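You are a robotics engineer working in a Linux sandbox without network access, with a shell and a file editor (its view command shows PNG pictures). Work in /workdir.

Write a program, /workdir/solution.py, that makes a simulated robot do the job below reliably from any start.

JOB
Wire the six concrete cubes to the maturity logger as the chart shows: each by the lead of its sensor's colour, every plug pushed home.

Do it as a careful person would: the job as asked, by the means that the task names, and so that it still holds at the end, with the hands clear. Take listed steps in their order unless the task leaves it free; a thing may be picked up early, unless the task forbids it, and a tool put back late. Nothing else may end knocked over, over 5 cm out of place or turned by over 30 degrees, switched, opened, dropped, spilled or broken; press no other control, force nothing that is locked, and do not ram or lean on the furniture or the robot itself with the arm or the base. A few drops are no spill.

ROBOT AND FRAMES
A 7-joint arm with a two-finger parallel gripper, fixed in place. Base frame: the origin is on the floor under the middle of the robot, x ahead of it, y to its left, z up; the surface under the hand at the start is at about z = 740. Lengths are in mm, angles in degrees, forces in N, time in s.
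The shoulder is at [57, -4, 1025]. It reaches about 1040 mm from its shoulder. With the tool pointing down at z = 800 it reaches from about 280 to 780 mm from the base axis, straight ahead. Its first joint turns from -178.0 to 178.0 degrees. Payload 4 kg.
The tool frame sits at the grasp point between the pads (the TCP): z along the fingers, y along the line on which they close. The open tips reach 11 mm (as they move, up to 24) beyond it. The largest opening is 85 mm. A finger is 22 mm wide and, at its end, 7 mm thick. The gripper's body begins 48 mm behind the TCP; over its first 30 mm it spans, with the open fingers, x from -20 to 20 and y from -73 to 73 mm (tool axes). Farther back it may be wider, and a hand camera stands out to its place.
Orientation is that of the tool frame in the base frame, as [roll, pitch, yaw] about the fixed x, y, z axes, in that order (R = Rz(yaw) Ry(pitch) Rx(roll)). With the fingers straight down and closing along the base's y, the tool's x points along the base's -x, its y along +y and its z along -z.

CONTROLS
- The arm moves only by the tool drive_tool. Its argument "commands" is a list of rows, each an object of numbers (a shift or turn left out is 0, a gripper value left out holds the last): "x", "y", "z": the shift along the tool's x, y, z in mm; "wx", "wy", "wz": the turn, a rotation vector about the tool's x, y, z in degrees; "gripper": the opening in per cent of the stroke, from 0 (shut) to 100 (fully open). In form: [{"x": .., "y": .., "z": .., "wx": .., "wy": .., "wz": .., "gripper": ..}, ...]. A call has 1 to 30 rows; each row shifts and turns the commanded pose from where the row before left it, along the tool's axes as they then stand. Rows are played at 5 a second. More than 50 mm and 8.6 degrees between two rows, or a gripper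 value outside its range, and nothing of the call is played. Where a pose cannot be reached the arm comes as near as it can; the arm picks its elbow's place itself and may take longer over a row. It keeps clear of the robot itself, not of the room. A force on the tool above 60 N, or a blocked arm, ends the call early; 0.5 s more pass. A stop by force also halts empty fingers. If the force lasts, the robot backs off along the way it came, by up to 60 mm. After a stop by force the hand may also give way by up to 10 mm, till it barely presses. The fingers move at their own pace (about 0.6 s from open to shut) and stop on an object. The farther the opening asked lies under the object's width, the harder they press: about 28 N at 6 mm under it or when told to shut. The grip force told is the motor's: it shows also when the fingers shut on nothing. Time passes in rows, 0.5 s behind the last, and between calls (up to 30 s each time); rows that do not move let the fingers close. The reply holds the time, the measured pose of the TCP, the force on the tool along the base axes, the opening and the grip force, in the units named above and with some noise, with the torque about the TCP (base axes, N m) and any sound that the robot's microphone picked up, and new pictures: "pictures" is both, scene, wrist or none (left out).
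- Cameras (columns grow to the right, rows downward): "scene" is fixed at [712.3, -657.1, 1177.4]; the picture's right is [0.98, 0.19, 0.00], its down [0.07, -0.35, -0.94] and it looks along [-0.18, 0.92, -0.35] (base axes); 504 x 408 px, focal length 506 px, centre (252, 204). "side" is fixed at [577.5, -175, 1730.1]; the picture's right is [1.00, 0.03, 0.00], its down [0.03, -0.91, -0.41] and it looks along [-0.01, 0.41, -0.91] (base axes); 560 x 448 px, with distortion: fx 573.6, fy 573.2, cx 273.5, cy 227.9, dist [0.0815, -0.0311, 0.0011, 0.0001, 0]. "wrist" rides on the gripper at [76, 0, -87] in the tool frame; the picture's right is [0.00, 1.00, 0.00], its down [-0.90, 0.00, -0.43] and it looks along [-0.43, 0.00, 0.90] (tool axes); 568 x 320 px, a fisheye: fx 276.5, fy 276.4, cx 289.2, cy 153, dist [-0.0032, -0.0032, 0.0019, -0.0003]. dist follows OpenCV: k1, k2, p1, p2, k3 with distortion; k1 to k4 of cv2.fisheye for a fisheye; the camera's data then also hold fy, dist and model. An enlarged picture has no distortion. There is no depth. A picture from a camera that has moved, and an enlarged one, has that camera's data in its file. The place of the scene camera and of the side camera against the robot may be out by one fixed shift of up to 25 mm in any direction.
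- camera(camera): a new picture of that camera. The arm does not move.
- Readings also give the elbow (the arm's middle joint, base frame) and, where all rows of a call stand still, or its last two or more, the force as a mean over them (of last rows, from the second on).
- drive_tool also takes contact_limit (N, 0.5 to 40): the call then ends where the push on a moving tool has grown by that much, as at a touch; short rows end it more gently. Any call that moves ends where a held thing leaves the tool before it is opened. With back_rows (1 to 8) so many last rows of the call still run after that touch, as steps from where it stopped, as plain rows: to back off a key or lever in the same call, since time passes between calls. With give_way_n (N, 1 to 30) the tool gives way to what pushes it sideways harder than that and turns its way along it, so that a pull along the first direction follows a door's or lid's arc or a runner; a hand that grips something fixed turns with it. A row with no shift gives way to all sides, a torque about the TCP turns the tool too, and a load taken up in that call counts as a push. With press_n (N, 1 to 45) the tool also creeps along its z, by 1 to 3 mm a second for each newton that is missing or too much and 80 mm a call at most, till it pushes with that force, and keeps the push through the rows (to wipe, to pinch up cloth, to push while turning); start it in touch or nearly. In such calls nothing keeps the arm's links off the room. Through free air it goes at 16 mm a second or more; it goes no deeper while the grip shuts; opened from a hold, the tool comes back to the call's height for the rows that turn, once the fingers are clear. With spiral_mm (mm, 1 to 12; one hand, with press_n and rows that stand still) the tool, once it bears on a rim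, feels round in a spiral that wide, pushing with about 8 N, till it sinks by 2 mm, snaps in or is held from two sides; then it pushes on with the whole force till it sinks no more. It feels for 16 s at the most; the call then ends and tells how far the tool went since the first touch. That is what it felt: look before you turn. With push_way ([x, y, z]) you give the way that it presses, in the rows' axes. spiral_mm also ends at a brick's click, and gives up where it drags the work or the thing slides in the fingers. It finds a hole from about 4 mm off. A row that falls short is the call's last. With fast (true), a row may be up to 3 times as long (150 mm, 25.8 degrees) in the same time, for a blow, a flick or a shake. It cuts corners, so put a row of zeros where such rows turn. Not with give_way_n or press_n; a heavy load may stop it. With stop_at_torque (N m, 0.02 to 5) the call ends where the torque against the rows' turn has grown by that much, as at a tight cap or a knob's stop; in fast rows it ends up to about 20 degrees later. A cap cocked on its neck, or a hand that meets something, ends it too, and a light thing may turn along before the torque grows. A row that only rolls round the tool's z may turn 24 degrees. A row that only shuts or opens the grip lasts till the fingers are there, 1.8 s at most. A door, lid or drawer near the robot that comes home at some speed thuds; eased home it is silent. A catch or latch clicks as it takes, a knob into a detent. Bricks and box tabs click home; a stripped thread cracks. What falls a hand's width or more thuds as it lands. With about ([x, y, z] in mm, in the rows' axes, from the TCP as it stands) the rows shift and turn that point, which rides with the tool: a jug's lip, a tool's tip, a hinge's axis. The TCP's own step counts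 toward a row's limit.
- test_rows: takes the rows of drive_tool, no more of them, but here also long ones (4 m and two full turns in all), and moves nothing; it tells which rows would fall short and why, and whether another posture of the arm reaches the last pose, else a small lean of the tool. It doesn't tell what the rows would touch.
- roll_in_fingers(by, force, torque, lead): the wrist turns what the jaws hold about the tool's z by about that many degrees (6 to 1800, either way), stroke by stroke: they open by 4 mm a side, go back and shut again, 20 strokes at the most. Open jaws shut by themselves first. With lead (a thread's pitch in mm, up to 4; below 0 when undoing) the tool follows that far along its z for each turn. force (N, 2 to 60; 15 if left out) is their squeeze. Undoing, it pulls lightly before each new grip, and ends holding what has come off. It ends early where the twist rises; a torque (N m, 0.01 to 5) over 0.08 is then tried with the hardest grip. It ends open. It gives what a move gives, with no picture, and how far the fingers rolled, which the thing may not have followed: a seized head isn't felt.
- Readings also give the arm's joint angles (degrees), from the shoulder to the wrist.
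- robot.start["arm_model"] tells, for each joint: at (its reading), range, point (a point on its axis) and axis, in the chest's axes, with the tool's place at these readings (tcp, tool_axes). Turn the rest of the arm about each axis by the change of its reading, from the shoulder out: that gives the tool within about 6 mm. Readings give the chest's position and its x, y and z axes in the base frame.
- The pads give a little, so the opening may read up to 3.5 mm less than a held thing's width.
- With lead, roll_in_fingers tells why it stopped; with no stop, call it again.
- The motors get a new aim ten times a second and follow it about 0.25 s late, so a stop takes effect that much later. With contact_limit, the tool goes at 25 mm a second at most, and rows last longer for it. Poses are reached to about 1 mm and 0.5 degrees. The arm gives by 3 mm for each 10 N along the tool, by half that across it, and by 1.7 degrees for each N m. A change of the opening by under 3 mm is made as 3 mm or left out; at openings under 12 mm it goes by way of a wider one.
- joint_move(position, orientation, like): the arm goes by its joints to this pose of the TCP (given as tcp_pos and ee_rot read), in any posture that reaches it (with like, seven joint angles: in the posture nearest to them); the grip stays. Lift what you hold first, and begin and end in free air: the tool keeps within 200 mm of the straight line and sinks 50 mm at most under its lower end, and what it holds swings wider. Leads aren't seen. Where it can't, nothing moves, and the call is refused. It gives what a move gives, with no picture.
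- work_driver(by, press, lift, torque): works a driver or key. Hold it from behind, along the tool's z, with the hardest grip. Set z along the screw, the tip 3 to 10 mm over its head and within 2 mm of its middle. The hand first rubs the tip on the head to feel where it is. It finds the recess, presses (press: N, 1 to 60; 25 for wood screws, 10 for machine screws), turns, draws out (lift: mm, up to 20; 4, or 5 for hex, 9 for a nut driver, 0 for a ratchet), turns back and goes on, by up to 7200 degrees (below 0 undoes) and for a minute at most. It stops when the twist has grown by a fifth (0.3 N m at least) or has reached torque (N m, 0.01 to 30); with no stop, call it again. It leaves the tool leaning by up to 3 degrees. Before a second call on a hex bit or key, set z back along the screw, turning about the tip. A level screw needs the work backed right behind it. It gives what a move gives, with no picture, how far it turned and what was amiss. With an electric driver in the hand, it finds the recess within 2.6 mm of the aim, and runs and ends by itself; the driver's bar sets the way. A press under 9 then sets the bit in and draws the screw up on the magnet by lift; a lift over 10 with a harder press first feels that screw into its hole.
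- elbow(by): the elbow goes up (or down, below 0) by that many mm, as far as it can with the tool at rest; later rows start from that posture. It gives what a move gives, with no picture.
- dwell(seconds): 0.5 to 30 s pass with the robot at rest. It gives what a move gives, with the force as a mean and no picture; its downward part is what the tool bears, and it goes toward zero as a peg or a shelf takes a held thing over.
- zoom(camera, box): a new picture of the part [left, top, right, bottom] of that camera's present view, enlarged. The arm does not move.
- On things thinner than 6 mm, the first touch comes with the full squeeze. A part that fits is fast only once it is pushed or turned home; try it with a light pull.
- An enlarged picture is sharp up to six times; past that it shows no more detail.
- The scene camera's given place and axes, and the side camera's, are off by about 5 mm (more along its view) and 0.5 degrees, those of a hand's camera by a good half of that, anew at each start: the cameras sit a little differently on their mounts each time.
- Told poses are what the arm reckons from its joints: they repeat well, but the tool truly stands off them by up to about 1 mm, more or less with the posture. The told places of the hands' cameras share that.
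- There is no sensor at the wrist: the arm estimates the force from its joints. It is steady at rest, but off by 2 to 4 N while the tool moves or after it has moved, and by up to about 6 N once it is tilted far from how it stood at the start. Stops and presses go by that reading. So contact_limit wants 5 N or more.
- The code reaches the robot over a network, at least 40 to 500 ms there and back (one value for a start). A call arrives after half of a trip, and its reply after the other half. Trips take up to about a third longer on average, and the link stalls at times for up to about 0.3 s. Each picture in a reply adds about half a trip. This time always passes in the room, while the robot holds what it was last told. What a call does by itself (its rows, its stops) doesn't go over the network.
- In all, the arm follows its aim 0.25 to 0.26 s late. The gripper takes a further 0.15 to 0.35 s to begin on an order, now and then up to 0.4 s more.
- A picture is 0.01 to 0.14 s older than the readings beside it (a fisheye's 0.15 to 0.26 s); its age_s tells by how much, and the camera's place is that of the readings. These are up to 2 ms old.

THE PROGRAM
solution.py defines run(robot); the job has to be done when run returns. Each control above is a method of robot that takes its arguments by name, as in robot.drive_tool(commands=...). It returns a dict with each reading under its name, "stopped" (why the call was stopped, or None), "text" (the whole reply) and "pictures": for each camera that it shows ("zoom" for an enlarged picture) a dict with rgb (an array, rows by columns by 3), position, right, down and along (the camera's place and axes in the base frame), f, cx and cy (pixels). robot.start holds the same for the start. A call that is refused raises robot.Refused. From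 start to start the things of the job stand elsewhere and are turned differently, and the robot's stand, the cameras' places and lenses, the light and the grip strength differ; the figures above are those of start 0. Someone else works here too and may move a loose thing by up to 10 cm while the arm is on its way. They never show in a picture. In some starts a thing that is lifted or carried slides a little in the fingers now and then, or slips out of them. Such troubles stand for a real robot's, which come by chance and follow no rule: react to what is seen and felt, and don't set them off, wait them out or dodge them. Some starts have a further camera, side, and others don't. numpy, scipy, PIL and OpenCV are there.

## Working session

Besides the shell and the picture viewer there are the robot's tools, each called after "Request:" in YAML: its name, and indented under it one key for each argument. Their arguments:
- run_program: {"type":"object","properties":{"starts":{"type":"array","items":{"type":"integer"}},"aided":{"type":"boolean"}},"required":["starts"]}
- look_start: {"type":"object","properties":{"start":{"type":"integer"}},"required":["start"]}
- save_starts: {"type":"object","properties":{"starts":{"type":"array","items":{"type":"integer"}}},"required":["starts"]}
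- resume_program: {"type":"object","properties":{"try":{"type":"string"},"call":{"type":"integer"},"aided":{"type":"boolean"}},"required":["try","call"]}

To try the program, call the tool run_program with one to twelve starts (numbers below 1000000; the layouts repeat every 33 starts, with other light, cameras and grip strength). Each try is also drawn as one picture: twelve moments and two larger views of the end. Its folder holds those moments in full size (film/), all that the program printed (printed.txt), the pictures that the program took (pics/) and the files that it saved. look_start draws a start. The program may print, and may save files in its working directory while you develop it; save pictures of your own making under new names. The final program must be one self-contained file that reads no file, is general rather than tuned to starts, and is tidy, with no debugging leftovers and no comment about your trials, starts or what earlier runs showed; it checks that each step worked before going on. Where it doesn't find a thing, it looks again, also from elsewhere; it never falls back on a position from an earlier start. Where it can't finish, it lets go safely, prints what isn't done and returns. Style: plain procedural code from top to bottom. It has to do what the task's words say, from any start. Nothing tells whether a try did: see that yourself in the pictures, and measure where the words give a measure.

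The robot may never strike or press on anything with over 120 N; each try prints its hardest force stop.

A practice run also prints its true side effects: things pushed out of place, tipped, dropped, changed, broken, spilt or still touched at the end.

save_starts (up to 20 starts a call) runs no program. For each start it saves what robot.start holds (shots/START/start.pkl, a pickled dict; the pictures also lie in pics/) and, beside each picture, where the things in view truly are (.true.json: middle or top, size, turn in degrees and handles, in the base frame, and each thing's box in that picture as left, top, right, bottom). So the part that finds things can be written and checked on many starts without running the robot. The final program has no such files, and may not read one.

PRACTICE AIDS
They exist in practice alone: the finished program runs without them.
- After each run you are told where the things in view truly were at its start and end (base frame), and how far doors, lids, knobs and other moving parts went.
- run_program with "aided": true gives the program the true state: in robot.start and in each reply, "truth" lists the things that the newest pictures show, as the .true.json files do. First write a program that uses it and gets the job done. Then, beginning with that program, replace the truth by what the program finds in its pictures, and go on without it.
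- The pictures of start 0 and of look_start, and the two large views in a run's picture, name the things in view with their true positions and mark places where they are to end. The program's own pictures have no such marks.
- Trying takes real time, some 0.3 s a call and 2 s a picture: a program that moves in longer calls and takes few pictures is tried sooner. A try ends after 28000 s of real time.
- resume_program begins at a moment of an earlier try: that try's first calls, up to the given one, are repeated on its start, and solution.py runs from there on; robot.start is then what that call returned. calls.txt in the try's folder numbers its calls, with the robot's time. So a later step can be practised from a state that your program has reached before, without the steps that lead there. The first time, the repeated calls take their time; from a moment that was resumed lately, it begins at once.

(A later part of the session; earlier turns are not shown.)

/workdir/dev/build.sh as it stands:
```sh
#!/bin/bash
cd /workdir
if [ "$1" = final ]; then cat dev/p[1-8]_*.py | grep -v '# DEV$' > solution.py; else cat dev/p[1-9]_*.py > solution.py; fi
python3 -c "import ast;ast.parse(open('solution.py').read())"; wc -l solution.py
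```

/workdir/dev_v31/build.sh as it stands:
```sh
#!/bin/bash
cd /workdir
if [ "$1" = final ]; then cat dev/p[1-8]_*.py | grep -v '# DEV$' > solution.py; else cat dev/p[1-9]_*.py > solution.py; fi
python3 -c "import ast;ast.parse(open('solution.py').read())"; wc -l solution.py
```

```bash
cd /workdir; bash dev/build.sh final; python3 dev/unused.py; grep -n "DEV\|log(\|keep(" solution.py | head; sed -n 1,420p solution.py
```

```text
1869 solution.py
func run
undefined set()
longest 135 0
671:    colours = cv2.GaussianBlur(np.log(colours + 20), (0, 0), 0.8)
888:    colours = cv2.GaussianBlur(np.log(picture["rgb"] + np.float32(20)), (0, 0), 1.2)
935:    light = np.log(np.nan_to_num(sample(picture, strip).max(2)) + 20).mean(1)
"""Wire six concrete cubes to the maturity logger as its chart shows."""
from itertools import permutations, product

import cv2
import numpy as np
from scipy.optimize import least_squares, linear_sum_assignment, minimize
from scipy.spatial.distance import cdist
from scipy.spatial.transform import Rotation

# Sizes of the things on the bench, in mm.
BENCH_Z = 740.0
LOGGER_TOP = BENCH_Z + 51.3
CUBE_SIDE = 100.0
CUBE_TOP = BENCH_Z + CUBE_SIDE
SENSOR_TOP = CUBE_TOP + 15.3
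SENSOR_RADIUS = 18.7
RING_RADIUS = 8.7
HOLE_RADIUS = 2.3
SOCKET_PITCH = 33.0
PLUG_RADIUS = 6.0
PLUG_Z = BENCH_Z + PLUG_RADIUS
BOOT_RADIUS = 3.8
BOOT_END, BARREL_BACK, BARREL_FRONT, PIN_TIP = -26.0, -18.0, 12.0, 26.0  # from the plug's middle
SEATED_BOOT = 29.0  # how far above its socket the boot of a plug that is home begins
SEAT_LEEWAY = 1.0
LEAD_LENGTH = 690.0  # from where a plug is held to the tip of the other plug
SLACK_SPAN = 500.0  # the longest way from one plug over the hand to the other on which a wired lead stays slack
CHART_SIZE = (430.0, 305.0)
CHART_LEAN = 30.0
CHART_ROWS = 229.0 - 32.8 * np.arange(6)
SWATCH_COLUMN, SWATCH_SIZE, DIGIT_COLUMN = -64.0, (60.0, 18.0), 127.0
UP = np.array([0.0, 0.0, 1.0])
POST = (np.array([-90.0, 200.0, 1000.0]), np.eye(3), np.array([50.0, 50.0, 1000.0]))  # on the robot's stand
BENCH = (UP * BENCH_Z / 2, np.eye(3), np.array([2000.0, 2000.0, BENCH_Z / 2]))

# The hand, in mm and degrees.
CAMERA_PLACE = np.array([76.0, 0.0, -87.0])
PAD_HALF, PAD_END = 11.0, 23.1
PAD_CORNER = np.array([PAD_HALF, 0.0, PAD_END])
OPENING, LOOSE_OPENING = 24.0, 16.0
PICK_TILT = 50.0
PINCH = 9.0  # how far behind its middle a plug is held
HOVER = 55.0
CARRY_HEIGHT = 870.0
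PUSHES = [(18, 0, 0), (30, 0, 0), (36, 0, 0), (38, -3, 0), (40, 3, 0), (42, 0, -3), (44, 0, 3), (46, -5, 0), (48, 5, 0),
          (50, 0, -5), (50, 0, 5), (52, 0, 0)]  # forces in N on a plug: down, along the hand's facing and across it
GIVE = 0.45  # mm that the arm gives for each N
SWIVELS, FLIPS = np.tile(np.arange(-60, 61, 15.0), 2), np.repeat([0, 180], 9)  # the arm's postures for one pose
ROUGH_HAND = np.array([(10, 0, 22, 22), (0, 25, 0, 24), (0, -25, 0, 24), (0, 48, -50, 26), (0, -48, -50, 26), (0, 0, -60, 35),
                       (-35, 0, -88, 26), (78, 0, -88, 22), (58, 0, -150, 40), (0, 0, -125, 44), (0, 0, -185, 44),
                       (0, 0, -245, 44), (0, 0, -310, 60)], float)  # balls [x, y, z, radius] that cover the hand

# Views in which to look for plugs: along the row, away from the robot, the camera's distance and the least score.
WIDE_VIEW = 380
FIRST_VIEWS = [(0, 175, WIDE_VIEW, 0.5), (-180, 200, 330, 0.5), (180, 200, 330, 0.5)]
MORE_VIEWS = [(0, 220, 300, 0.33), (0, 100, 280, 0.33), (-260, 160, 330, 0.33), (260, 160, 330, 0.33), (-420, 160, 330, 0.4),
              (420, 160, 330, 0.4)]

ENDS = ("logger", "sensor")
PATIENCE = 5000.0  # seconds after which no lead is taken up anew

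# Each lead colour's hue, how far that may be off, and the saturation under which it isn't that colour.
HUES = {"red": (2, 10, 0.35), "yellow": (58, 12, 0.2), "green": (130, 28, 0.25),
        "blue": (214, 18, 0.3), "purple": (277, 24, 0.25)}
COLOURS = [*HUES, "white"]

# The digits 1 to 6 as pen strokes.
DIGITS = [[(1, 4), (5, 1), (5, 15), (1, 15), (9, 15)],
          [(1, 4), (3, 1), (7, 1), (9, 4), (8, 7), (2, 12), (1, 15), (9, 15)],
          [(1, 4), (3, 1), (7, 1), (9, 4), (5, 8), (9, 11), (7, 15), (3, 15), (1, 12)],
          [(7, 15), (7, 1), (1, 11), (9, 11)],
          [(8, 1), (2, 1), (1, 8), (5, 6), (9, 9), (8, 14), (4, 15), (1, 13)],
          [(9, 3), (6, 1), (2, 3), (1, 10), (3, 15), (7, 15), (9, 11), (7, 7), (1, 9)]]


# ---------------------------------------------------------------- geometry

def wrap(degrees):
    return (degrees + 180.0) % 360.0 - 180.0


def heading(vector):
    vector = np.asarray(vector, float)
    return np.degrees(np.arctan2(vector[..., 1], vector[..., 0]))


def level(degrees):
    """The horizontal unit vector with this heading."""
    angle = np.radians(degrees)
    return np.stack([np.cos(angle), np.sin(angle), np.zeros_like(angle)], -1)


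def hand_axes(pose):
    """The tool's axes for poses [x, y, z, facing, tilt, roll].

    The camera's side of the hand points to the heading 'facing'; 'tilt' swings the
    fingers towards that heading and 'roll' leans the hand sideways about it.
    """
    pose = np.asarray(pose, float)
    angles = np.stack([pose[..., 3], pose[..., 5], -pose[..., 4]], -1)
    return Rotation.from_euler("ZXY", angles, degrees=True).as_matrix() * [1, -1, -1]


def pose_with(point, place, facing, tilt, roll=0.0):
    """The poses that put a point given in the tool's frame at a place."""
    angles = np.stack(np.broadcast_arrays(facing, tilt, roll), -1).astype(float)
    pose = np.concatenate([np.zeros_like(angles), angles], -1)
    pose[..., :3] = place - (hand_axes(pose) @ np.asarray(point, float)[..., None])[..., 0]
    return pose


def shifted(pose, by):
    pose = np.array(pose, float)
    pose[..., :3] += by
    return pose


def pose_from(place, axes):
    angles = Rotation.from_matrix(axes * [1, -1, -1]).as_euler("ZXY", degrees=True)
    return np.concatenate([place, angles[..., [0, 2, 1]] * [1, -1, 1]], -1)


def present_pose(job):
    reading = job["reading"]
    return pose_from(reading["tcp_pos"], Rotation.from_euler("xyz", reading["ee_rot"], degrees=True).as_matrix())


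def in_base(poses, points):
    """Where points given in the tool's frame are, for each pose."""
    return poses[..., None, :3] + np.asarray(points, float) @ np.swapaxes(hand_axes(poses), -1, -2)


def combinations(*choices):
    """Every combination of the choices, as one flat array for each."""
    return [values.ravel().astype(float) for values in np.meshgrid(*choices)]


def to_bench(job, points):
    """Base frame to bench frame: along the row of sockets, away from the robot, up."""
    return (np.asarray(points, float) - job["origin"]) @ job["bench"]


def from_bench(job, points):
    return np.asarray(points, float) @ job["bench"].T + job["origin"]


# ---------------------------------------------------------------- pictures

def camera_axes(picture):
    return np.array([picture["right"], picture["down"], picture["along"]], float).T


def project(picture, points):
    """The pixels at which points show."""
    seen = (np.asarray(points, float) - picture["position"]) @ camera_axes(picture)
    off_axis = np.maximum(np.hypot(seen[..., 0], seen[..., 1]), 1e-9)
    if picture.get("model") == "fisheye":
        scale = np.arctan2(off_axis, seen[..., 2]) / off_axis
    else:
        scale = 1 / np.maximum(seen[..., 2], 1e-3)
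    return seen[..., :2] * (scale * picture["f"])[..., None] + [picture["cx"], picture["cy"]]


def sight_lines(picture, pixels):
    flat = (np.asarray(pixels, float) - [picture["cx"], picture["cy"]]) / picture["f"]
    if picture.get("model") == "fisheye":
        angle = np.maximum(np.linalg.norm(flat, axis=-1, keepdims=True), 1e-9)
        lines = np.concatenate([flat * np.sin(angle) / angle, np.cos(angle)], -1)
    else:
        lines = np.concatenate([flat, np.ones_like(flat[..., :1])], -1)
    lines = lines @ camera_axes(picture).T
    return lines / np.linalg.norm(lines, axis=-1, keepdims=True)


def at_height(picture, pixels, z):
    """The points at height z that show at these pixels."""
    lines = sight_lines(picture, pixels)
    return picture["position"] + lines * (z - picture["position"][2]) / lines[..., 2:]


def sample(picture, points, image=None):
    """The picture's colours at a grid of points; NaN outside the picture."""
    pixels = (project(picture, points) - 0.5).astype(np.float32)
    image = picture["rgb"] if image is None else image
    return cv2.remap(image.astype(np.float32), pixels[..., 0], pixels[..., 1], cv2.INTER_LINEAR,
                     borderMode=cv2.BORDER_CONSTANT, borderValue=(np.nan,) * 4)


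def plane_grid(centre, right, down, half_width, half_height, step):
    """A grid of points on a plane, in rows and columns like a picture of it."""
    across = np.arange(-round(half_width / step), round(half_width / step) + 1) * step
    along = np.arange(-round(half_height / step), round(half_height / step) + 1) * step
    return centre + across[None, :, None] * right + along[:, None, None] * down


def top_grid(centre, half, step, facing=0.0):
    return plane_grid(centre, level(facing), level(facing - 90), half, half, step)


def corrected(picture, error):
    """The picture with the hand camera's mounting error taken out."""
    axes = camera_axes(picture)
    turned = axes @ Rotation.from_rotvec(error[3:], degrees=True).as_matrix()
    return dict(picture, position=np.array(picture["position"]) + axes @ error[:3],
                right=turned[:, 0], down=turned[:, 1], along=turned[:, 2])


def close_up(job, centre, radius):
    """An enlarged picture, by the hand camera, of a ball round a place."""
    note(job, job["robot"].dwell(seconds=0.5))
    lens, pose = job["lens"], present_pose(job)
    axes = hand_axes(pose)
    in_tool = (np.asarray(centre, float) - pose[:3]) @ axes
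    column, row = project(lens, in_tool)
    half = lens["f"] * np.arctan(radius / np.linalg.norm(in_tool - lens["position"]))
    height, width = lens["rgb"].shape[:2]
    half = min(max(half, 30.0), height / 2)
    column, row = np.clip(column, half, width - half), np.clip(row, half, height - half)
    box = [float(v) for v in (column - half, row - half, column + half, row + half)]
    picture = job["robot"].zoom(camera="wrist", box=box)["pictures"]["zoom"]
    return corrected(picture, job["camera error"])


def lens_in_tool(job):
    """The hand camera's plain picture, with its place and axes in the tool's frame."""
    picture, pose = job["reading"]["pictures"]["wrist"], present_pose(job)
    axes = hand_axes(pose)
    lens = dict(picture, position=(np.array(picture["position"]) - pose[:3]) @ axes)
    for name in ("right", "down", "along"):
        lens[name] = np.array(picture[name]) @ axes
    return lens


# ---------------------------------------------------------------- reach and room

def arm_sizes(start):
    model = start["arm_model"]
    points = np.array(model["point"]) + start["chest position"]
    tcp = np.array(model["tcp"]) + start["chest position"]
    return {"shoulder": np.array([points[0, 0], points[0, 1], points[1, 2]]),
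            "upper": np.linalg.norm(points[3] - points[1]),
            "fore": np.linalg.norm(points[5] - points[3]),
            "hand": np.linalg.norm(tcp - points[5]),
            "range": np.array(model["range"])}


def turned(axis, angles):
    """The matrices of turns about the y or z axis."""
    cos, sin = np.cos(np.radians(angles)), np.sin(np.radians(angles))
    one, nil = np.ones_like(cos), np.zeros_like(cos)
    rows = {"y": [[cos, nil, sin], [nil, one, nil], [-sin, nil, cos]], "z": [[cos, -sin, nil], [sin, cos, nil], [nil, nil, one]]}
    return np.moveaxis(np.array(rows[axis]), (0, 1), (-2, -1))


def ball_joint(axes):
    """The angles about z, y and z that give these axes."""
    return np.degrees([np.arctan2(axes[..., 1, 2], axes[..., 0, 2]), np.arccos(np.clip(axes[..., 2, 2], -1, 1)),
                       np.arctan2(axes[..., 2, 1], -axes[..., 2, 0])])


def postures(job, poses):
    """For each pose and each posture of elbow and wrist: the joint angles, and their least distance from a limit."""
    arm, poses = job["arm"], np.atleast_2d(poses)[:, None]
    axes = hand_axes(poses[:, 0])[:, None]
    wrist = poses[..., :3] - arm["hand"] * axes[..., 2] - arm["shoulder"]
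    span, upper, fore = np.linalg.norm(wrist, axis=-1), arm["upper"], arm["fore"]
    bend = np.arccos(np.clip((span ** 2 - upper ** 2 - fore ** 2) / (2 * upper * fore), -1, 1))
    rise, bend = np.degrees([np.arctan2(fore * np.sin(bend), upper + fore * np.cos(bend)), bend])
    upper_axes = (turned("z", heading(wrist)) @ turned("y", np.degrees(np.arccos(wrist[..., 2] / span)))
                  @ turned("z", SWIVELS) @ turned("y", -rise))
    swing, lean, twist = ball_joint(upper_axes)
    back = np.abs(wrap(swing - heading(wrist))) > 90
    roll, flex, spin = ball_joint(np.swapaxes(upper_axes @ turned("y", bend), -1, -2) @ axes * [-1, -1, 1])
    joints = np.stack([wrap(swing + 180 * back), np.where(back, -lean, lean), wrap(180 * back - twist), bend + 0 * twist,
                       wrap(FLIPS - roll), np.where(FLIPS, -flex, flex), wrap(FLIPS - spin)], -1)
    spare = np.minimum(joints - arm["range"][:, 0], arm["range"][:, 1] - joints).min(-1)
    elbow_room = room_for((arm["shoulder"] + upper * upper_axes[..., 2])[..., None, :], 110, job["walls"])
    return joints, np.minimum.reduce([spare, joints[..., 3] - 15, flex - 10, elbow_room / 4 + 2])


def spare_along(job, stages):
    """For each posture, the least distance from a limit while the hand passes through a few stages, each a set of poses."""
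    joints, spares = zip(*[postures(job, poses) for poses in stages])
    jumps = np.ptp(joints, axis=0).max(-1) > 90
    return np.minimum(np.min(spares, 0), 20) - 0.06 * np.abs(SWIVELS) - 20 * jumps


def spare_at(job, poses, heights=(0.0,)):
    """For each pose and posture, the least distance from a limit while the hand rises by these heights."""
    return spare_along(job, [shifted(poses, UP * height) for height in heights])


def poses_at(job, joints):
    """The poses that rows of joint angles give."""
    arm = job["arm"]
    upper = Rotation.from_euler("ZYZ", joints[:, :3] * [1, 1, -1], degrees=True)
    fore = upper * Rotation.from_euler("Y", joints[:, 3:4], degrees=True)
    axes = (fore * Rotation.from_euler("ZYZ", joints[:, 4:] * [-1, 1, -1], degrees=True)).as_matrix() * [-1, -1, 1]
    wrist = arm["shoulder"] + arm["upper"] * upper.apply(UP) + arm["fore"] * fore.apply(UP)
    return pose_from(wrist + arm["hand"] * axes[:, :, 2], axes)


def hand_balls(opening):
    """Balls [x, y, z, radius] in the tool's frame that cover the hand."""
    inner = opening / 2
    balls = [(x, inner + 3.5, z, 3.5) for x in (-7.5, 0, 7.5) for z in (19.5, 12, 4, -4, -11)]
    balls += [(x, inner + 10, z, 4) for x in (-6, 6) for z in (13, 4, -5)]
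    for part in np.linspace(0, 1, 6):
        balls += [(x, (inner + 20) * (1 - part) + 61 * part, -20 - 42 * part, 7) for x in (-8, 8)]
        balls += [(x, (inner + 6) * (1 - part) + 14 * part, -20 - 45 * part, 7) for x in (-13, 13)]
    balls += [(0, 45, -70, 14), (0, 22, -72, 20)]
    balls += [(-45, 9, z, 11) for z in (-74, -86, -98)] + [(60, 30, -154, 20)]
    balls += [(x, -y, z, radius) for x, y, z, radius in balls]
    balls += [(80, 0, -84, 19), (55, 0, -99, 10), (60, 0, -154, 20)]
    balls += [(27 * np.cos(a), 27 * np.sin(a), -94, 11) for a in np.arange(12) * np.pi / 6]
    balls += [(0, 0, z, 42) for z in range(-125, -280, -30)] + [(0, 0, -310, 60)]
    return np.array(balls, float)


def block(centre, facing, size, lean=0.0):
    """An obstacle: a box with its middle, its axes and half its size."""
    axes = Rotation.from_euler("ZX", [facing, -lean], degrees=True).as_matrix()
    return np.asarray(centre, float), axes, np.asarray(size, float) / 2


def room_for(points, radii, blocks):
    """The least gap between each set of balls and the obstacles."""
    gap = np.full(points.shape[:-2], np.inf)
    for centre, axes, half in blocks:
        beyond = np.abs((points - centre) @ axes) - half
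        distance = np.linalg.norm(np.maximum(beyond, 0), axis=-1) + np.minimum(beyond.max(-1), 0)
        gap = np.minimum(gap, (distance - radii).min(-1))
    return gap


def hand_room(job, poses, opening, more=()):
    """For each pose, the hand's gap to the things on the bench and to the bench itself."""
    balls = hand_balls(opening)
    points = in_base(np.atleast_2d(poses), balls[:, :3])
    gap = room_for(points, balls[:, 3], [*job["obstacles"].values(), *more])
    behind_pads = balls[:, 2] < -15
    above_bench = (points[:, behind_pads, 2] - balls[behind_pads, 3]).min(1) - BENCH_Z
    return np.minimum(gap, above_bench)


def rough_room(job, poses):
    """For each pose, roughly the hand's gap to the bench, the things on it and the leads that stand up from them."""
    return room_for(in_base(poses, ROUGH_HAND[:, :3]), ROUGH_HAND[:, 3], [*job["obstacles"].values(), *job["cables"].values(), BENCH])


def room_between(job, ones, others, count):
    """The hand's least gap while the joints move evenly from each of some postures to each of the others."""
    return rough_room(job, poses_at(job, np.linspace(ones, others, count).reshape(-1, 7))).reshape(count, -1).min(0)


def bench_block(job, low, high):
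    """An obstacle between two corners given in the bench's frame."""
    return block(from_bench(job, np.add(low, high) / 2), job["angle"], np.subtract(high, low))


# ---------------------------------------------------------------- moving

def note(job, reading):
    job["reading"] = reading
    job["clicks"] += str(reading.get("heard")).count("snap")
    return reading


def line_of_poses(start, goal, step):
    change = goal - start
    change[3] = wrap(change[3])
    count = max(np.linalg.norm(change[:3]) / step, (np.linalg.norm(change[3:5]) + abs(change[5])) / 7.5, 1)
    return start + np.linspace(0, 1, int(np.ceil(count)) + 1)[1:, None] * change


def rows_through(start, poses):
    poses = np.vstack([start, poses])
    axes = hand_axes(poses)
    back = axes[:-1].transpose(0, 2, 1)
    shifts = (back @ np.diff(poses[:, :3], axis=0)[:, :, None])[:, :, 0]
    turns = Rotation.from_matrix(back @ axes[1:]).as_rotvec(degrees=True)
    return [dict(zip(("x", "y", "z", "wx", "wy", "wz"), map(float, row))) for row in np.c_[shifts, turns]]


def miss(job, goal):
    """How far the hand is from poses, with a degree counted as 2 mm."""
    pose = present_pose(job)
    angle = Rotation.from_matrix(hand_axes(pose).T @ hand_axes(goal)).magnitude()
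    return np.linalg.norm(pose[:3] - goal[..., :3], axis=-1) + 2 * np.degrees(angle)


def go(job, *goals, opening=None, step=40.0, **options):
    """Drive in straight lines through poses; True if nothing stopped the arm. A hand that feels its way ends at ease."""
    starts = [present_pose(job), *goals]
    rows = rows_through(starts[0], np.vstack([line_of_poses(*ends, step) for ends in zip(starts, goals)])) + [{"x": 0.0}]
    if opening is not None:
        rows[0]["gripper"] = float(opening / 0.85)
    for first in range(0, len(rows), 30):
        if note(job, job["robot"].drive_tool(commands=rows[first:first + 30], **options))["stopped"]:
            return False
    if "contact_limit" in options and 1.5 < miss(job, goals[-1]) < 30:
        note(job, job["robot"].drive_tool(commands=rows_through(goals[-1], line_of_poses(goals[-1], present_pose(job), 20))))
    return True


def set_fingers(job, opening):
    rows = [{"gripper": float(opening / 0.85)}, {"x": 0.0}, {"x": 0.0}]
    return note(job, job["robot"].drive_tool(commands=rows))["gripper_width"]


def stages_between(job, start, goal, turn, berth):
    """Poses on the way to a goal.

    With a berth, an end at the row of sockets is passed that far behind the row, and the hand turns before it leaves the
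    logger's back, where a lead hangs slack and can't wind round it.
    """
    legs = [[start], [np.r_[goal[:3], start[3] + turn, goal[4:]]]]
    if berth:
        ends = to_bench(job, [start[:3], goal[:3]])
        middle = np.clip(min(ends[:, 0], key=abs), -80, 80)
```

```bash
cd /workdir; sed -n 420,860p solution.py
```

```text
        middle = np.clip(min(ends[:, 0], key=abs), -80, 80)
        for leg, (along, away, z) in zip(legs, ends):
            if away < berth - 30:
                places = [[along + np.clip((middle - along) / 3, -60, 60), berth, z], [middle, berth + 30, z]]
                leg += [np.r_[place, leg[0][3:]] for place in from_bench(job, places)]
    corners = legs[0] + legs[1][::-1]
    counts = [int(max(np.linalg.norm(change[:2]) / 45, np.abs(change[3:]).max() / 14)) + 2 for change in np.diff(corners, axis=0)]
    return np.vstack([np.linspace(*ends, count)[:-1] for *ends, count in zip(corners, corners[1:], counts)] + corners[-1:])


def route(job, starts, start_costs, stages, least_height, onward, flip_toll):
    """The cheapest ways from some postures through stages to above the last one: for each posture there, its cost and way.

    Each stage may be raised, tilted or moved in or out, and the wrist may flip at it where the hand has room to swing.
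    """
    lift, tilt, outward = combinations([0, 35, 70, 110, 160, 220], [0, -20, 20, -40, 40], [0, -50, 50, -110])
    aside = 0.04 * np.abs(tilt) + 0.03 * np.abs(outward)
    twin = np.roll(np.arange(len(lift) * len(FLIPS)).reshape(len(lift), -1), len(FLIPS) // 2, 1).ravel()
    ways, totals = np.array(starts, float)[:, None], np.array(start_costs, float)
    for number, stage in enumerate(stages):
        poses = shifted(np.tile(stage, (len(lift), 1)), outward[:, None] * level(heading(stage[:3] - job["arm"]["shoulder"])))
        poses[:, 2], poses[:, 4] = np.maximum(stage[2], least_height + lift), stage[4] + tilt
        joints, spare = postures(job, poses)
        room = rough_room(job, poses)
        costs = np.maximum(25 - room, 0) + 3 * np.maximum(8 - room, 0) + 0.015 * lift + aside * (30 if number == 0 else 1)
        costs = costs[:, None] + 0.01 * np.abs(SWIVELS)
        if number == len(stages) - 1:
            spare = np.minimum(spare, spare_at(job, stage, [0, -onward]))
            jumps = np.abs(joints - postures(job, stage)[0]).max(-1) > 90
            costs += np.maximum(14 - spare, 0) + 5000 * (jumps | (aside[:, None] > 0))
        costs, joints = (costs + np.maximum(7 - spare, 0) + 200 * np.maximum(2 - spare, 0)).ravel(), joints.reshape(-1, 7)

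        alive = totals < totals.min() + 175 + flip_toll
        sums = totals[alive, None] + cdist(ways[alive, -1], joints, "sqeuclidean") / 400
        ways, totals = np.concatenate([ways[alive][sums.argmin(0)], joints[:, None]], 1), sums.min(0) + costs
        spin = np.abs((joints - joints[twin]) @ [0, 0, 0, 0, 1, 0, 1])
        by_flip = totals[twin] + costs + flip_toll + joints[:, 5] ** 2 / 40 + spin / 3
        flips = np.nonzero(by_flip < np.minimum(totals, totals.min() + 175 + flip_toll))[0]
        if len(flips):
            flips = flips[room_between(job, joints[twin[flips]], joints[flips], 7) > 25]
        ways[flips], totals[flips] = ways[twin[flips]], by_flip[flips]
        ways = np.concatenate([ways, joints[:, None]], 1)
    best = totals.reshape(len(lift), -1).argmin(0) * len(FLIPS) + np.arange(len(FLIPS))
    return totals[best], ways[best]


def corners_of(job, way):
    """As few of a way's postures as keep the hand near it, and as clear, when the joints move evenly between them."""
    way = np.vstack([np.linspace(one, other, int(np.abs(other - one).max() / 40) + 2)[:-1]
                     for one, other in zip(way, way[1:]) if np.any(one != other)] + [way[-1:]])
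    poses, first, corners = poses_at(job, way), 0, []
    room = np.minimum(rough_room(job, poses), 30)
    while first < len(way) - 1:
        for last in range(len(way) - 1, first, -1):
            passed = poses_at(job, np.linspace(way[first], way[last], 30))
            gaps = cdist(passed[:, :3], np.vstack(np.linspace(poses[first:last, :3], poses[first + 1:last + 1, :3], 6)))
            if max(gaps.min(0).max(), gaps.min(1).max()) < 25 and np.abs(way[last] - way[first]).max() < 130:
                if np.all(rough_room(job, passed) > room[first + gaps.argmin(1) % (last - first)] - 12):
                    break
        corners.append(way[last])
        first = last
    return corners


def ways_to(job, start, starts, start_costs, goal, with_lead, least_height, onward):
    """For each posture above a goal, the cost of the best way there and its joint angles.

    With a lead in tow, the hand keeps behind the row of sockets, turns the shorter way and doesn't flip, where that can be done.
    """
    turn, found = wrap(goal[3] - start[3]), []
    other_turn = turn - np.copysign(360, turn)
    choices = [(turn, 0, 0), (other_turn, 0, 10)]
    if with_lead:
        choices = [(turn, 130, 0), (turn, 80, 40), (other_turn, 130, 100), (turn, 0, 150)]
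    for turn, berth, toll in choices:
        if all(costs.min() > toll + 30 for costs, _ in found):
            stages = stages_between(job, start, goal, turn, berth)
            found.append(route(job, starts, start_costs + toll, stages, least_height, onward, 150 if with_lead else 25))
    best = np.argmin([costs for costs, _ in found], 0)
    return np.min([costs for costs, _ in found], 0), [found[choice][1][posture] for posture, choice in enumerate(best)]


def move_joints(job, joints, halvings=4):
    """Move the joints evenly to these angles, in shorter pieces where the robot finds no way; True if it got there."""
    pose = poses_at(job, joints[None])[0]
    angles = Rotation.from_matrix(hand_axes(pose)).as_euler("xyz", degrees=True)
    try:
        reading = job["robot"].joint_move(position=pose[:3].tolist(), orientation=angles.tolist(), like=joints.tolist())
    except job["robot"].Refused:
        halfway = (job["reading"]["joint angles"] + joints) / 2
        return halvings > 0 and move_joints(job, halfway, halvings - 1) and move_joints(job, joints, halvings - 1)
    return not note(job, reading)["stopped"]


def travel(job, goal, least_height=830.0, onward=0.0, later_costs=0.0):
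    """Go up, over and down to a pose from which the hand is to go so far on down; True if it got there.

    A lead is towed in short steps, and where it begins to pull the hand takes the last step back.
    """
    towing, most_pull = holding(job), max(13, pull(job) + 4)
    costs, ways = ways_to(job, present_pose(job), [job["reading"]["joint angles"]], np.zeros(1), goal, towing, least_height, onward)
    way = ways[np.argmin(costs + later_costs)]
    for corner in corners_of(job, way):
        length = np.linalg.norm(poses_at(job, corner[None])[0, :3] - present_pose(job)[:3])
        steps = np.linspace(job["reading"]["joint angles"], corner, 2 + towing * int(length / 110))
        for before, joints in zip(steps, steps[1:]):
            blocked = not move_joints(job, joints) and job["reading"]["stopped"]
            if blocked or towing and pull(job) > most_pull:
                job["snags"] += 1
                move_joints(job, before)
                return False
    if np.linalg.norm(present_pose(job)[:2] - goal[:2]) > 40:
        return False
    if miss(job, goal) > 2 and not go(job, goal, contact_limit=15):
        return False
    return miss(job, goal) < 10


def holding(job):
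    return job["reading"]["gripper_width"] > 0.8 and job["reading"]["gripper_force"] > 5


def pull(job):
    return np.linalg.norm(job["reading"]["wrist_force"])


def look_at(job, target, distance, radius, slope=0.0, facing=None):
    """A picture of a place from about this distance and slope off the vertical."""
    facing = heading(target - job["arm"]["shoulder"]) if facing is None else facing
    turn, lean, farther = combinations(np.arange(-90, 91, 15), np.arange(-30, 46, 5), [0, 40, 80, 140])
    aim = CAMERA_PLACE + (distance + farther)[:, None] * [-np.sin(np.radians(18)), 0, np.cos(np.radians(18))]
    poses = pose_with(aim, target, facing + turn, slope + lean + 18)
    cost = np.abs(lean) + 0.1 * np.abs(turn) + 0.15 * farther + 20 * np.maximum(6 - spare_at(job, poses).max(1), 0)
    cost += 5 * np.maximum(30 - hand_room(job, poses, 85, job["cables"].values()), 0)
    if miss(job, poses[cost.argmin()]) > 5:
        travel(job, poses[cost.argmin()])
    if job["reading"]["gripper_width"] < 80:
        set_fingers(job, 85)
    return close_up(job, target, radius)


# ---------------------------------------------------------------- seeing the logger

def orange_places(pictures):
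    """Places where the pictures show the logger's orange, the largest patch first."""
    found = []
    for picture in pictures:
        hsv = cv2.cvtColor(cv2.GaussianBlur(picture["rgb"], (3, 3), 0), cv2.COLOR_RGB2HSV)
        mask = cv2.morphologyEx(cv2.inRange(hsv, (8, 150, 60), (20, 255, 255)), cv2.MORPH_OPEN, np.ones((3, 3)))
        count, _, stats, middles = cv2.connectedComponentsWithStats(mask)
        for i in range(1, count):
            if sight_lines(picture, middles[i])[2] < -0.1:
                place = at_height(picture, middles[i], (BENCH_Z + LOGGER_TOP) / 2)
                area = stats[i, cv2.CC_STAT_AREA] * (np.linalg.norm(place - picture["position"]) / picture["f"]) ** 2
                if 250 < np.hypot(*place[:2]) < 850:
                    found.append((area, place))
    return [place for _, place in sorted(found, key=lambda item: -item[0])]


def socket_row(picture, near, half, angles):
    """The best match for six white rings in a row: its score, middle and heading."""
    grid = top_grid(np.array([*near[:2], LOGGER_TOP]), half, 1.0)
    grey = np.nan_to_num(sample(picture, grid).mean(2))
    radius = np.hypot(*np.mgrid[-13:14, -13:14])
    ring = cv2.GaussianBlur(((radius > 2.5) & (radius < RING_RADIUS)).astype(np.float32), (0, 0), 0.8)
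    match = np.pad(cv2.matchTemplate(grey, ring, cv2.TM_CCOEFF_NORMED), 13)
    match = cv2.dilate(np.clip(match, 0, 1), np.ones((3, 3)))
    best = (0.0, near, 0.0)
    for angle in angles:
        steps = np.round((np.arange(6)[:, None] - 2.5) * SOCKET_PITCH * level(-angle)[[1, 0]]).astype(int)
        score = np.mean([np.roll(match, step, (0, 1)) for step in steps], 0)
        if score.max() > best[0]:
            best = (score.max(), grid.reshape(-1, 3)[score.argmax()], angle)
    return best


def fit_circle(picture, near, radius, leeway):
    """A level circular edge of about this radius: its middle, its radius and the share of it seen."""
    spokes = level(np.arange(0, 360, 5.0))
    step = 0.15
    centre = np.array(near, float)
    for band in (leeway, leeway / 2, 1.2):
        radii = radius + np.arange(-band, band + step, step)
        colours = sample(picture, centre + spokes[:, None] * radii[None, :, None])
        colours = cv2.GaussianBlur(colours, (9, 1), 1.5)
        edges = np.nan_to_num(np.linalg.norm(np.gradient(colours, axis=1), axis=2))
        clear = edges.max(1) > max(1.0, 0.2 * np.percentile(edges.max(1), 80))
        if clear.sum() < 20:
            return centre, radius, 0.0
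        points = spokes[clear, :2] * radii[edges.argmax(1)][clear, None]
        fit = least_squares(lambda c: np.linalg.norm(points - c[:2], axis=1) - c[2], [0, 0, radius],
                            loss="cauchy", f_scale=0.25)
        centre[:2] += fit.x[:2]
    return centre, fit.x[2], np.sum(np.abs(fit.fun) < 0.4) / len(spokes)


def socket_places(middle, angle):
    return middle + (np.arange(6)[:, None] - 2.5) * SOCKET_PITCH * level(angle)


def ring_sighting(picture, middle, angle):
    """Which of the logger's rings show clearly, and at which pixels."""
    score, seen, _ = socket_row(picture, middle, 110, [angle])
    guess = seen if score > 0.6 and np.linalg.norm(seen - middle) < 15 else middle
    fits = [fit_circle(picture, place, RING_RADIUS, 4) for place in socket_places(guess, angle)]
    clear = [k for k, (_, radius, share) in enumerate(fits) if share > 0.6 and abs(radius - RING_RADIUS) < 0.7]
    return picture, clear, project(picture, np.array([fit[0] for fit in fits]))[clear]


def fit_logger(sightings, middle, angle):
    """The hand camera's mounting error and the logger's middle and heading, from several views."""
    def misfit(unknown):
        places = socket_places(unknown[6:9], unknown[9])
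        errors = [unknown[:3] / [3, 3, 5], unknown[3:6] / 0.25, [(unknown[8] - LOGGER_TOP) / 0.1]]
        for picture, clear, pixels in sightings:
            if clear:
                scale = np.linalg.norm(middle - picture["position"]) / picture["f"]
                off = (project(corrected(picture, unknown[:6]), places[clear]) - pixels) * scale
                errors += [off.mean(0) / 0.6, 2 * np.arcsinh((off - off.mean(0)).ravel() / 0.3)]
        return np.concatenate(errors)

    fit = least_squares(misfit, np.r_[np.zeros(6), middle, angle])
    return fit.x[:6], fit.x[6:9], fit.x[9]


# ---------------------------------------------------------------- colours and outlines

def ramp(value, low, high):
    return np.clip((value - low) / (high - low), 0, 1)


def disc(size):
    return cv2.getStructuringElement(cv2.MORPH_ELLIPSE, (size, size))


def colour_shares(rgb, usual):
    """How much each pixel looks like each lead colour, and like black; 'usual' is the bench's brightness."""
    hue, saturation, value = np.moveaxis(cv2.cvtColor(rgb.astype(np.float32), cv2.COLOR_RGB2HSV), -1, 0)
    lit = ramp(value / usual, 0.3, 0.45)
    shares = {name: lit * ramp(np.abs(wrap(hue - own)), width + 8, width) * ramp(saturation, pale, pale + 0.12)
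              for name, (own, width, pale) in HUES.items()}
    yellowness = (rgb[..., :2].min(-1) - np.float32(rgb[..., 2])) / usual
    shares["yellow"] *= ramp(yellowness - np.median(yellowness[value > 0.7 * usual]), 0.1, 0.24)
    tinge = max(0.09, np.median(saturation[value > 0.7 * usual]) - 0.15)
    shares["white"] = ramp(saturation, tinge + 0.08, tinge) * ramp(value / usual, 0.7, 0.9)
    shares["black"] = ramp(value / usual, 0.62, 0.42) * ramp(saturation, 0.55, 0.4)
    return shares


def edge_directions(colours):
    """For each pixel the doubled angle of its edge, as a complex number of size 1 where the edge is clear."""
    colours = cv2.GaussianBlur(np.log(colours + 20), (0, 0), 0.8)
    slope = np.nan_to_num(np.gradient(colours, axis=1) - 1j * np.gradient(colours, axis=0))
    return (slope ** 2).sum(2) / ((np.abs(slope) ** 2).sum(2) + 6e-4)


def outline_match(edges, outline, normals):
    """How well an outline, given in pixels to the right and up, fits at each pixel."""
    reach = int(np.abs(outline).max()) + 2
    kernel = np.zeros((2 * reach + 1,) * 2, complex)
    columns, rows = np.round(outline[:, :2] * [1, -1]).astype(int).T + reach
    np.add.at(kernel, (rows, columns), np.exp(2j * np.radians(normals)) / len(outline))
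    return (cv2.filter2D(edges.real.copy(), -1, kernel.real.copy(), borderType=cv2.BORDER_CONSTANT)
            + cv2.filter2D(edges.imag.copy(), -1, kernel.imag.copy(), borderType=cv2.BORDER_CONSTANT))


def peaks(score, least, apart):
    """The rows and columns of a map's peaks, the highest first."""
    score = score.astype(np.float32)
    rows, columns = np.nonzero((score >= cv2.dilate(score, np.ones((apart, apart)))) & (score > least))
    order = np.argsort(-score[rows, columns])
    return rows[order], columns[order]


# ---------------------------------------------------------------- seeing the cubes

def sensors_in(picture, near, half):
    """The sensors round a place: discs with a dark hole. Each has its score, place and colour."""
    grid = top_grid(np.array([*near[:2], SENSOR_TOP]), half, 1.0)
    colours = sample(picture, grid)
    around = np.arange(0, 360, 3.0)
    rim = outline_match(edge_directions(colours), SENSOR_RADIUS * level(around), around)
    value = np.nan_to_num(colours.max(2))
    hole = 1 - cv2.erode(value, np.ones((5, 5))) / (cv2.blur(value, (17, 17)) + 1)
    score = rim * (0.6 + 0.4 * ramp(hole, 0.1, 0.35))
    found = []
    for row, column in zip(*peaks(score, 0.4, 41)):
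        face = grid[row, column] + level(around)[:, None] * np.arange(8, 16)[:, None]
        rgb = np.nanmedian(sample(picture, face), (0, 1))
        found.append({"score": score[row, column], "place": grid[row, column], "rgb": rgb})
    return found


def colour_misfits(rgb):
    """How far a colour is from each lead colour."""
    hue, saturation, _ = cv2.cvtColor(np.float32([[rgb]]), cv2.COLOR_RGB2HSV)[0, 0]
    misfits = {name: abs(wrap(hue - own)) / 30 + 2 * ramp(saturation, 0.25, 0.05) for name, (own, _, _) in HUES.items()}
    misfits["white"] = 8 * saturation
    return np.array([misfits[name] for name in COLOURS])


def cube_under(picture, sensor, angle):
    """The obstacle that the cube under a sensor makes, found by the edges of its top."""
    grid = top_grid(np.array([*sensor[:2], CUBE_TOP]), 95, 1.0)
    edges = edge_directions(sample(picture, grid))
    best = (-1.0, None, None)
    for facing in angle + np.arange(-44, 45, 2.0):
        normals = np.repeat(facing + np.arange(4) * 90, 45)
        outline = CUBE_SIDE / 2 * level(normals) + np.tile(np.arange(-44, 45, 2), 4)[:, None] * level(normals + 90)
        score = outline_match(edges, outline, normals)[75:116, 75:116]
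        if score.max() > best[0]:
            best = (score.max(), grid[75:116, 75:116].reshape(-1, 3)[score.argmax()], facing)
    return block(best[1] - UP * CUBE_SIDE / 2, best[2], [CUBE_SIDE] * 3)


def hole_near(picture, near, leeway):
    """The socket's dark hole near a place, and how well it matches."""
    step, reach = 0.2, 35
    grid = top_grid(near, leeway + reach * step, step)
    value = np.nan_to_num(sample(picture, grid).max(2))
    dark = np.hypot(*np.mgrid[-reach:reach + 1, -reach:reach + 1]) * step < HOLE_RADIUS
    match = cv2.matchTemplate(-value, cv2.GaussianBlur(dark.astype(np.float32), (0, 0), 2), cv2.TM_CCOEFF_NORMED)
    return grid[reach:-reach, reach:-reach].reshape(-1, 3)[match.argmax()], match.max()


# ---------------------------------------------------------------- reading the chart

def oblongs(mask):
    """The left and right ends, in pixels, of the three largest oblong patches in a mask."""
    mask = cv2.morphologyEx(mask.astype(np.uint8), cv2.MORPH_OPEN, np.ones((7, 7)))
    found = []
    for outline in sorted(cv2.findContours(mask, cv2.RETR_EXTERNAL, cv2.CHAIN_APPROX_NONE)[0], key=len, reverse=True):
        box = cv2.minAreaRect(outline)
        if cv2.contourArea(outline) > 0.7 * np.prod(box[1]) and 2 < max(box[1]) / min(box[1]) < 7:
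            corners = np.array(sorted(cv2.boxPoints(box).tolist())) + 0.5
            found.append(corners.reshape(2, 2, 2).mean(1))
    return found[:3]


def swatches_in(picture):
    """The chart's coloured swatches, top row first: one oblong of each colour, in a close column."""
    shares = colour_shares(picture["rgb"], np.median(picture["rgb"].max(2)))
    columns = [np.array(column) for column in product(*[oblongs(shares[name] > 0.5) for name in HUES])]
    if not columns:
        return []
    column = min(columns, key=lambda ends: ends[:, :, 0].std(0).sum() + 0.2 * ends[:, :, 1].std(0).sum())
    return sorted(zip(HUES, column), key=lambda item: item[1][:, 1].mean())


def on_chart(stand, right, up):
    """Points on the chart, whose lower edge has its middle and heading in 'stand'."""
    axes = Rotation.from_euler("ZX", [stand[2], -CHART_LEAN], degrees=True).as_matrix()
    right, up = np.broadcast_arrays(right, up)
    return np.array([stand[0], stand[1], BENCH_Z]) + right[..., None] * axes[:, 0] + up[..., None] * axes[:, 2]


def glyph(ink):
    """A mask of a digit, cut to its outline and brought to a common size."""
    left, top, width, height = cv2.boundingRect(ink)
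    cut = cv2.resize(ink[top:top + height, left:left + width].astype(np.float32), (16, 24), interpolation=cv2.INTER_AREA)
    cut = cv2.GaussianBlur(cut, (0, 0), 1.0)
    return (cut - cut.mean()).ravel() / (cut.std() * np.sqrt(cut.size) + 1e-9)


def read_chart(picture, angle):
    """Each colour's channel and where the chart stands; None if it doesn't read clearly."""
    swatches = swatches_in(picture)
    if not swatches:
        return None
    pixels = np.array([ends for _, ends in swatches])
    ends = SWATCH_COLUMN + np.array([-0.5, 0.5]) * SWATCH_SIZE[0]
    guess = [*at_height(picture, pixels[-1, 0], BENCH_Z + CHART_ROWS[-1])[:2], angle]
    fits = [least_squares(lambda stand: (project(picture, on_chart(stand, ends, np.delete(CHART_ROWS, gap)[:, None]))
                                         - pixels).ravel(), guess) for gap in range(6)]
    white_row = int(np.argmin([fit.cost for fit in fits]))
    stand, names = fits[white_row].x, [name for name, _ in swatches]
    names.insert(white_row, "white")

    glyphs = []
    for height in CHART_ROWS:
        cell = on_chart(stand, DIGIT_COLUMN + np.arange(-40, 40, 0.5), height - np.arange(-24, 24, 0.5)[:, None])
        grey = np.nan_to_num(sample(picture, cell).mean(2))
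        ink = (grey < (np.median(grey) + np.percentile(grey, 1)) / 2).astype(np.uint8)
        _, labels, stats, middles = cv2.connectedComponentsWithStats(ink)
        tall = [i for i in range(1, len(stats)) if 32 < stats[i, cv2.CC_STAT_HEIGHT] < 70]
        if not tall:
            return None
        glyphs.append(glyph((labels == min(tall, key=lambda i: np.linalg.norm(middles[i] - [80, 48]))).astype(np.uint8)))
    drawn = [glyph(cv2.polylines(np.zeros((110, 80), np.uint8), [np.int32(pen) * 5 + 12], False, 1, 13)) for pen in DIGITS]
    likeness = np.array(glyphs) @ np.array(drawn).T
    rows, digits = linear_sum_assignment(-likeness)
    if likeness[rows, digits].min() < 0.6 or fits[white_row].cost > 200:
        return None
    return {name: int(digit) + 1 for name, digit in zip(names, digits)}, stand


# ---------------------------------------------------------------- seeing the plugs

def patch(back, front, inner, outer):
    """Points [along, across] on both sides of a plug's axis."""
    across = np.arange(inner, outer + 0.1)
    return np.stack(np.meshgrid(np.arange(back, front + 0.1), np.r_[-across, across]), -1).reshape(-1, 2)


PLUG_PATTERN = {"barrel": patch(BARREL_BACK + 1, BARREL_FRONT - 1, 0.5, 5),
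                "beside": np.vstack([patch(BARREL_BACK, BARREL_FRONT, 7, 9), patch(BARREL_FRONT + 1, BARREL_FRONT + 4, 3, 7),
                                     patch(BARREL_BACK - 4, BARREL_BACK - 1, 0.5, 7)]),
                "boot": patch(BOOT_END + 2, BARREL_BACK - 1, 0.5, 2),
                "beside boot": patch(BOOT_END, BARREL_BACK - 2, 6, 8)}


def plug_score(mean_over, own, black):
    """How much like a plug something is, from the means of two maps over the parts of the pattern."""
    body = mean_over(own, "barrel") - mean_over(own, "beside")
    boot = mean_over(black, "boot") - 0.6 * mean_over(black, "beside boot")
    return body * (0.5 + 0.5 * np.clip(boot, 0, 1))


def shares_of(picture):
    return colour_shares(picture["rgb"], np.percentile(picture["rgb"].max(2), 65))


def score_at(picture, own, black, place, pin):
    """The score for a plug at a place, with its pin along a direction."""
    across = np.cross(pin, place - picture["position"])
    axes = np.array([pin, across / np.linalg.norm(across)])
    return plug_score(lambda image, part: np.nan_to_num(sample(picture, place + PLUG_PATTERN[part][None] @ axes, image)).mean(),
                      own, black)


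def plugs_in(picture, colour, near, half):
    """The plugs of a colour that lie level round a place, the clearest first."""
    shares = shares_of(picture)
    if colour != "white":
        gleam = int(5 * picture["f"] / np.linalg.norm(near - picture["position"])) * 2 + 1
        closed = cv2.morphologyEx(np.float32(shares[colour]), cv2.MORPH_CLOSE, disc(gleam))
        shares[colour] = np.where(picture["rgb"].max(2) > 235, closed, shares[colour])
    grid = top_grid(near, half, 1.0)
    own, black = (np.nan_to_num(sample(picture, grid, shares[name])) for name in (colour, "black"))
    headings = np.arange(0, 360, 10.0)
    scores = []
```

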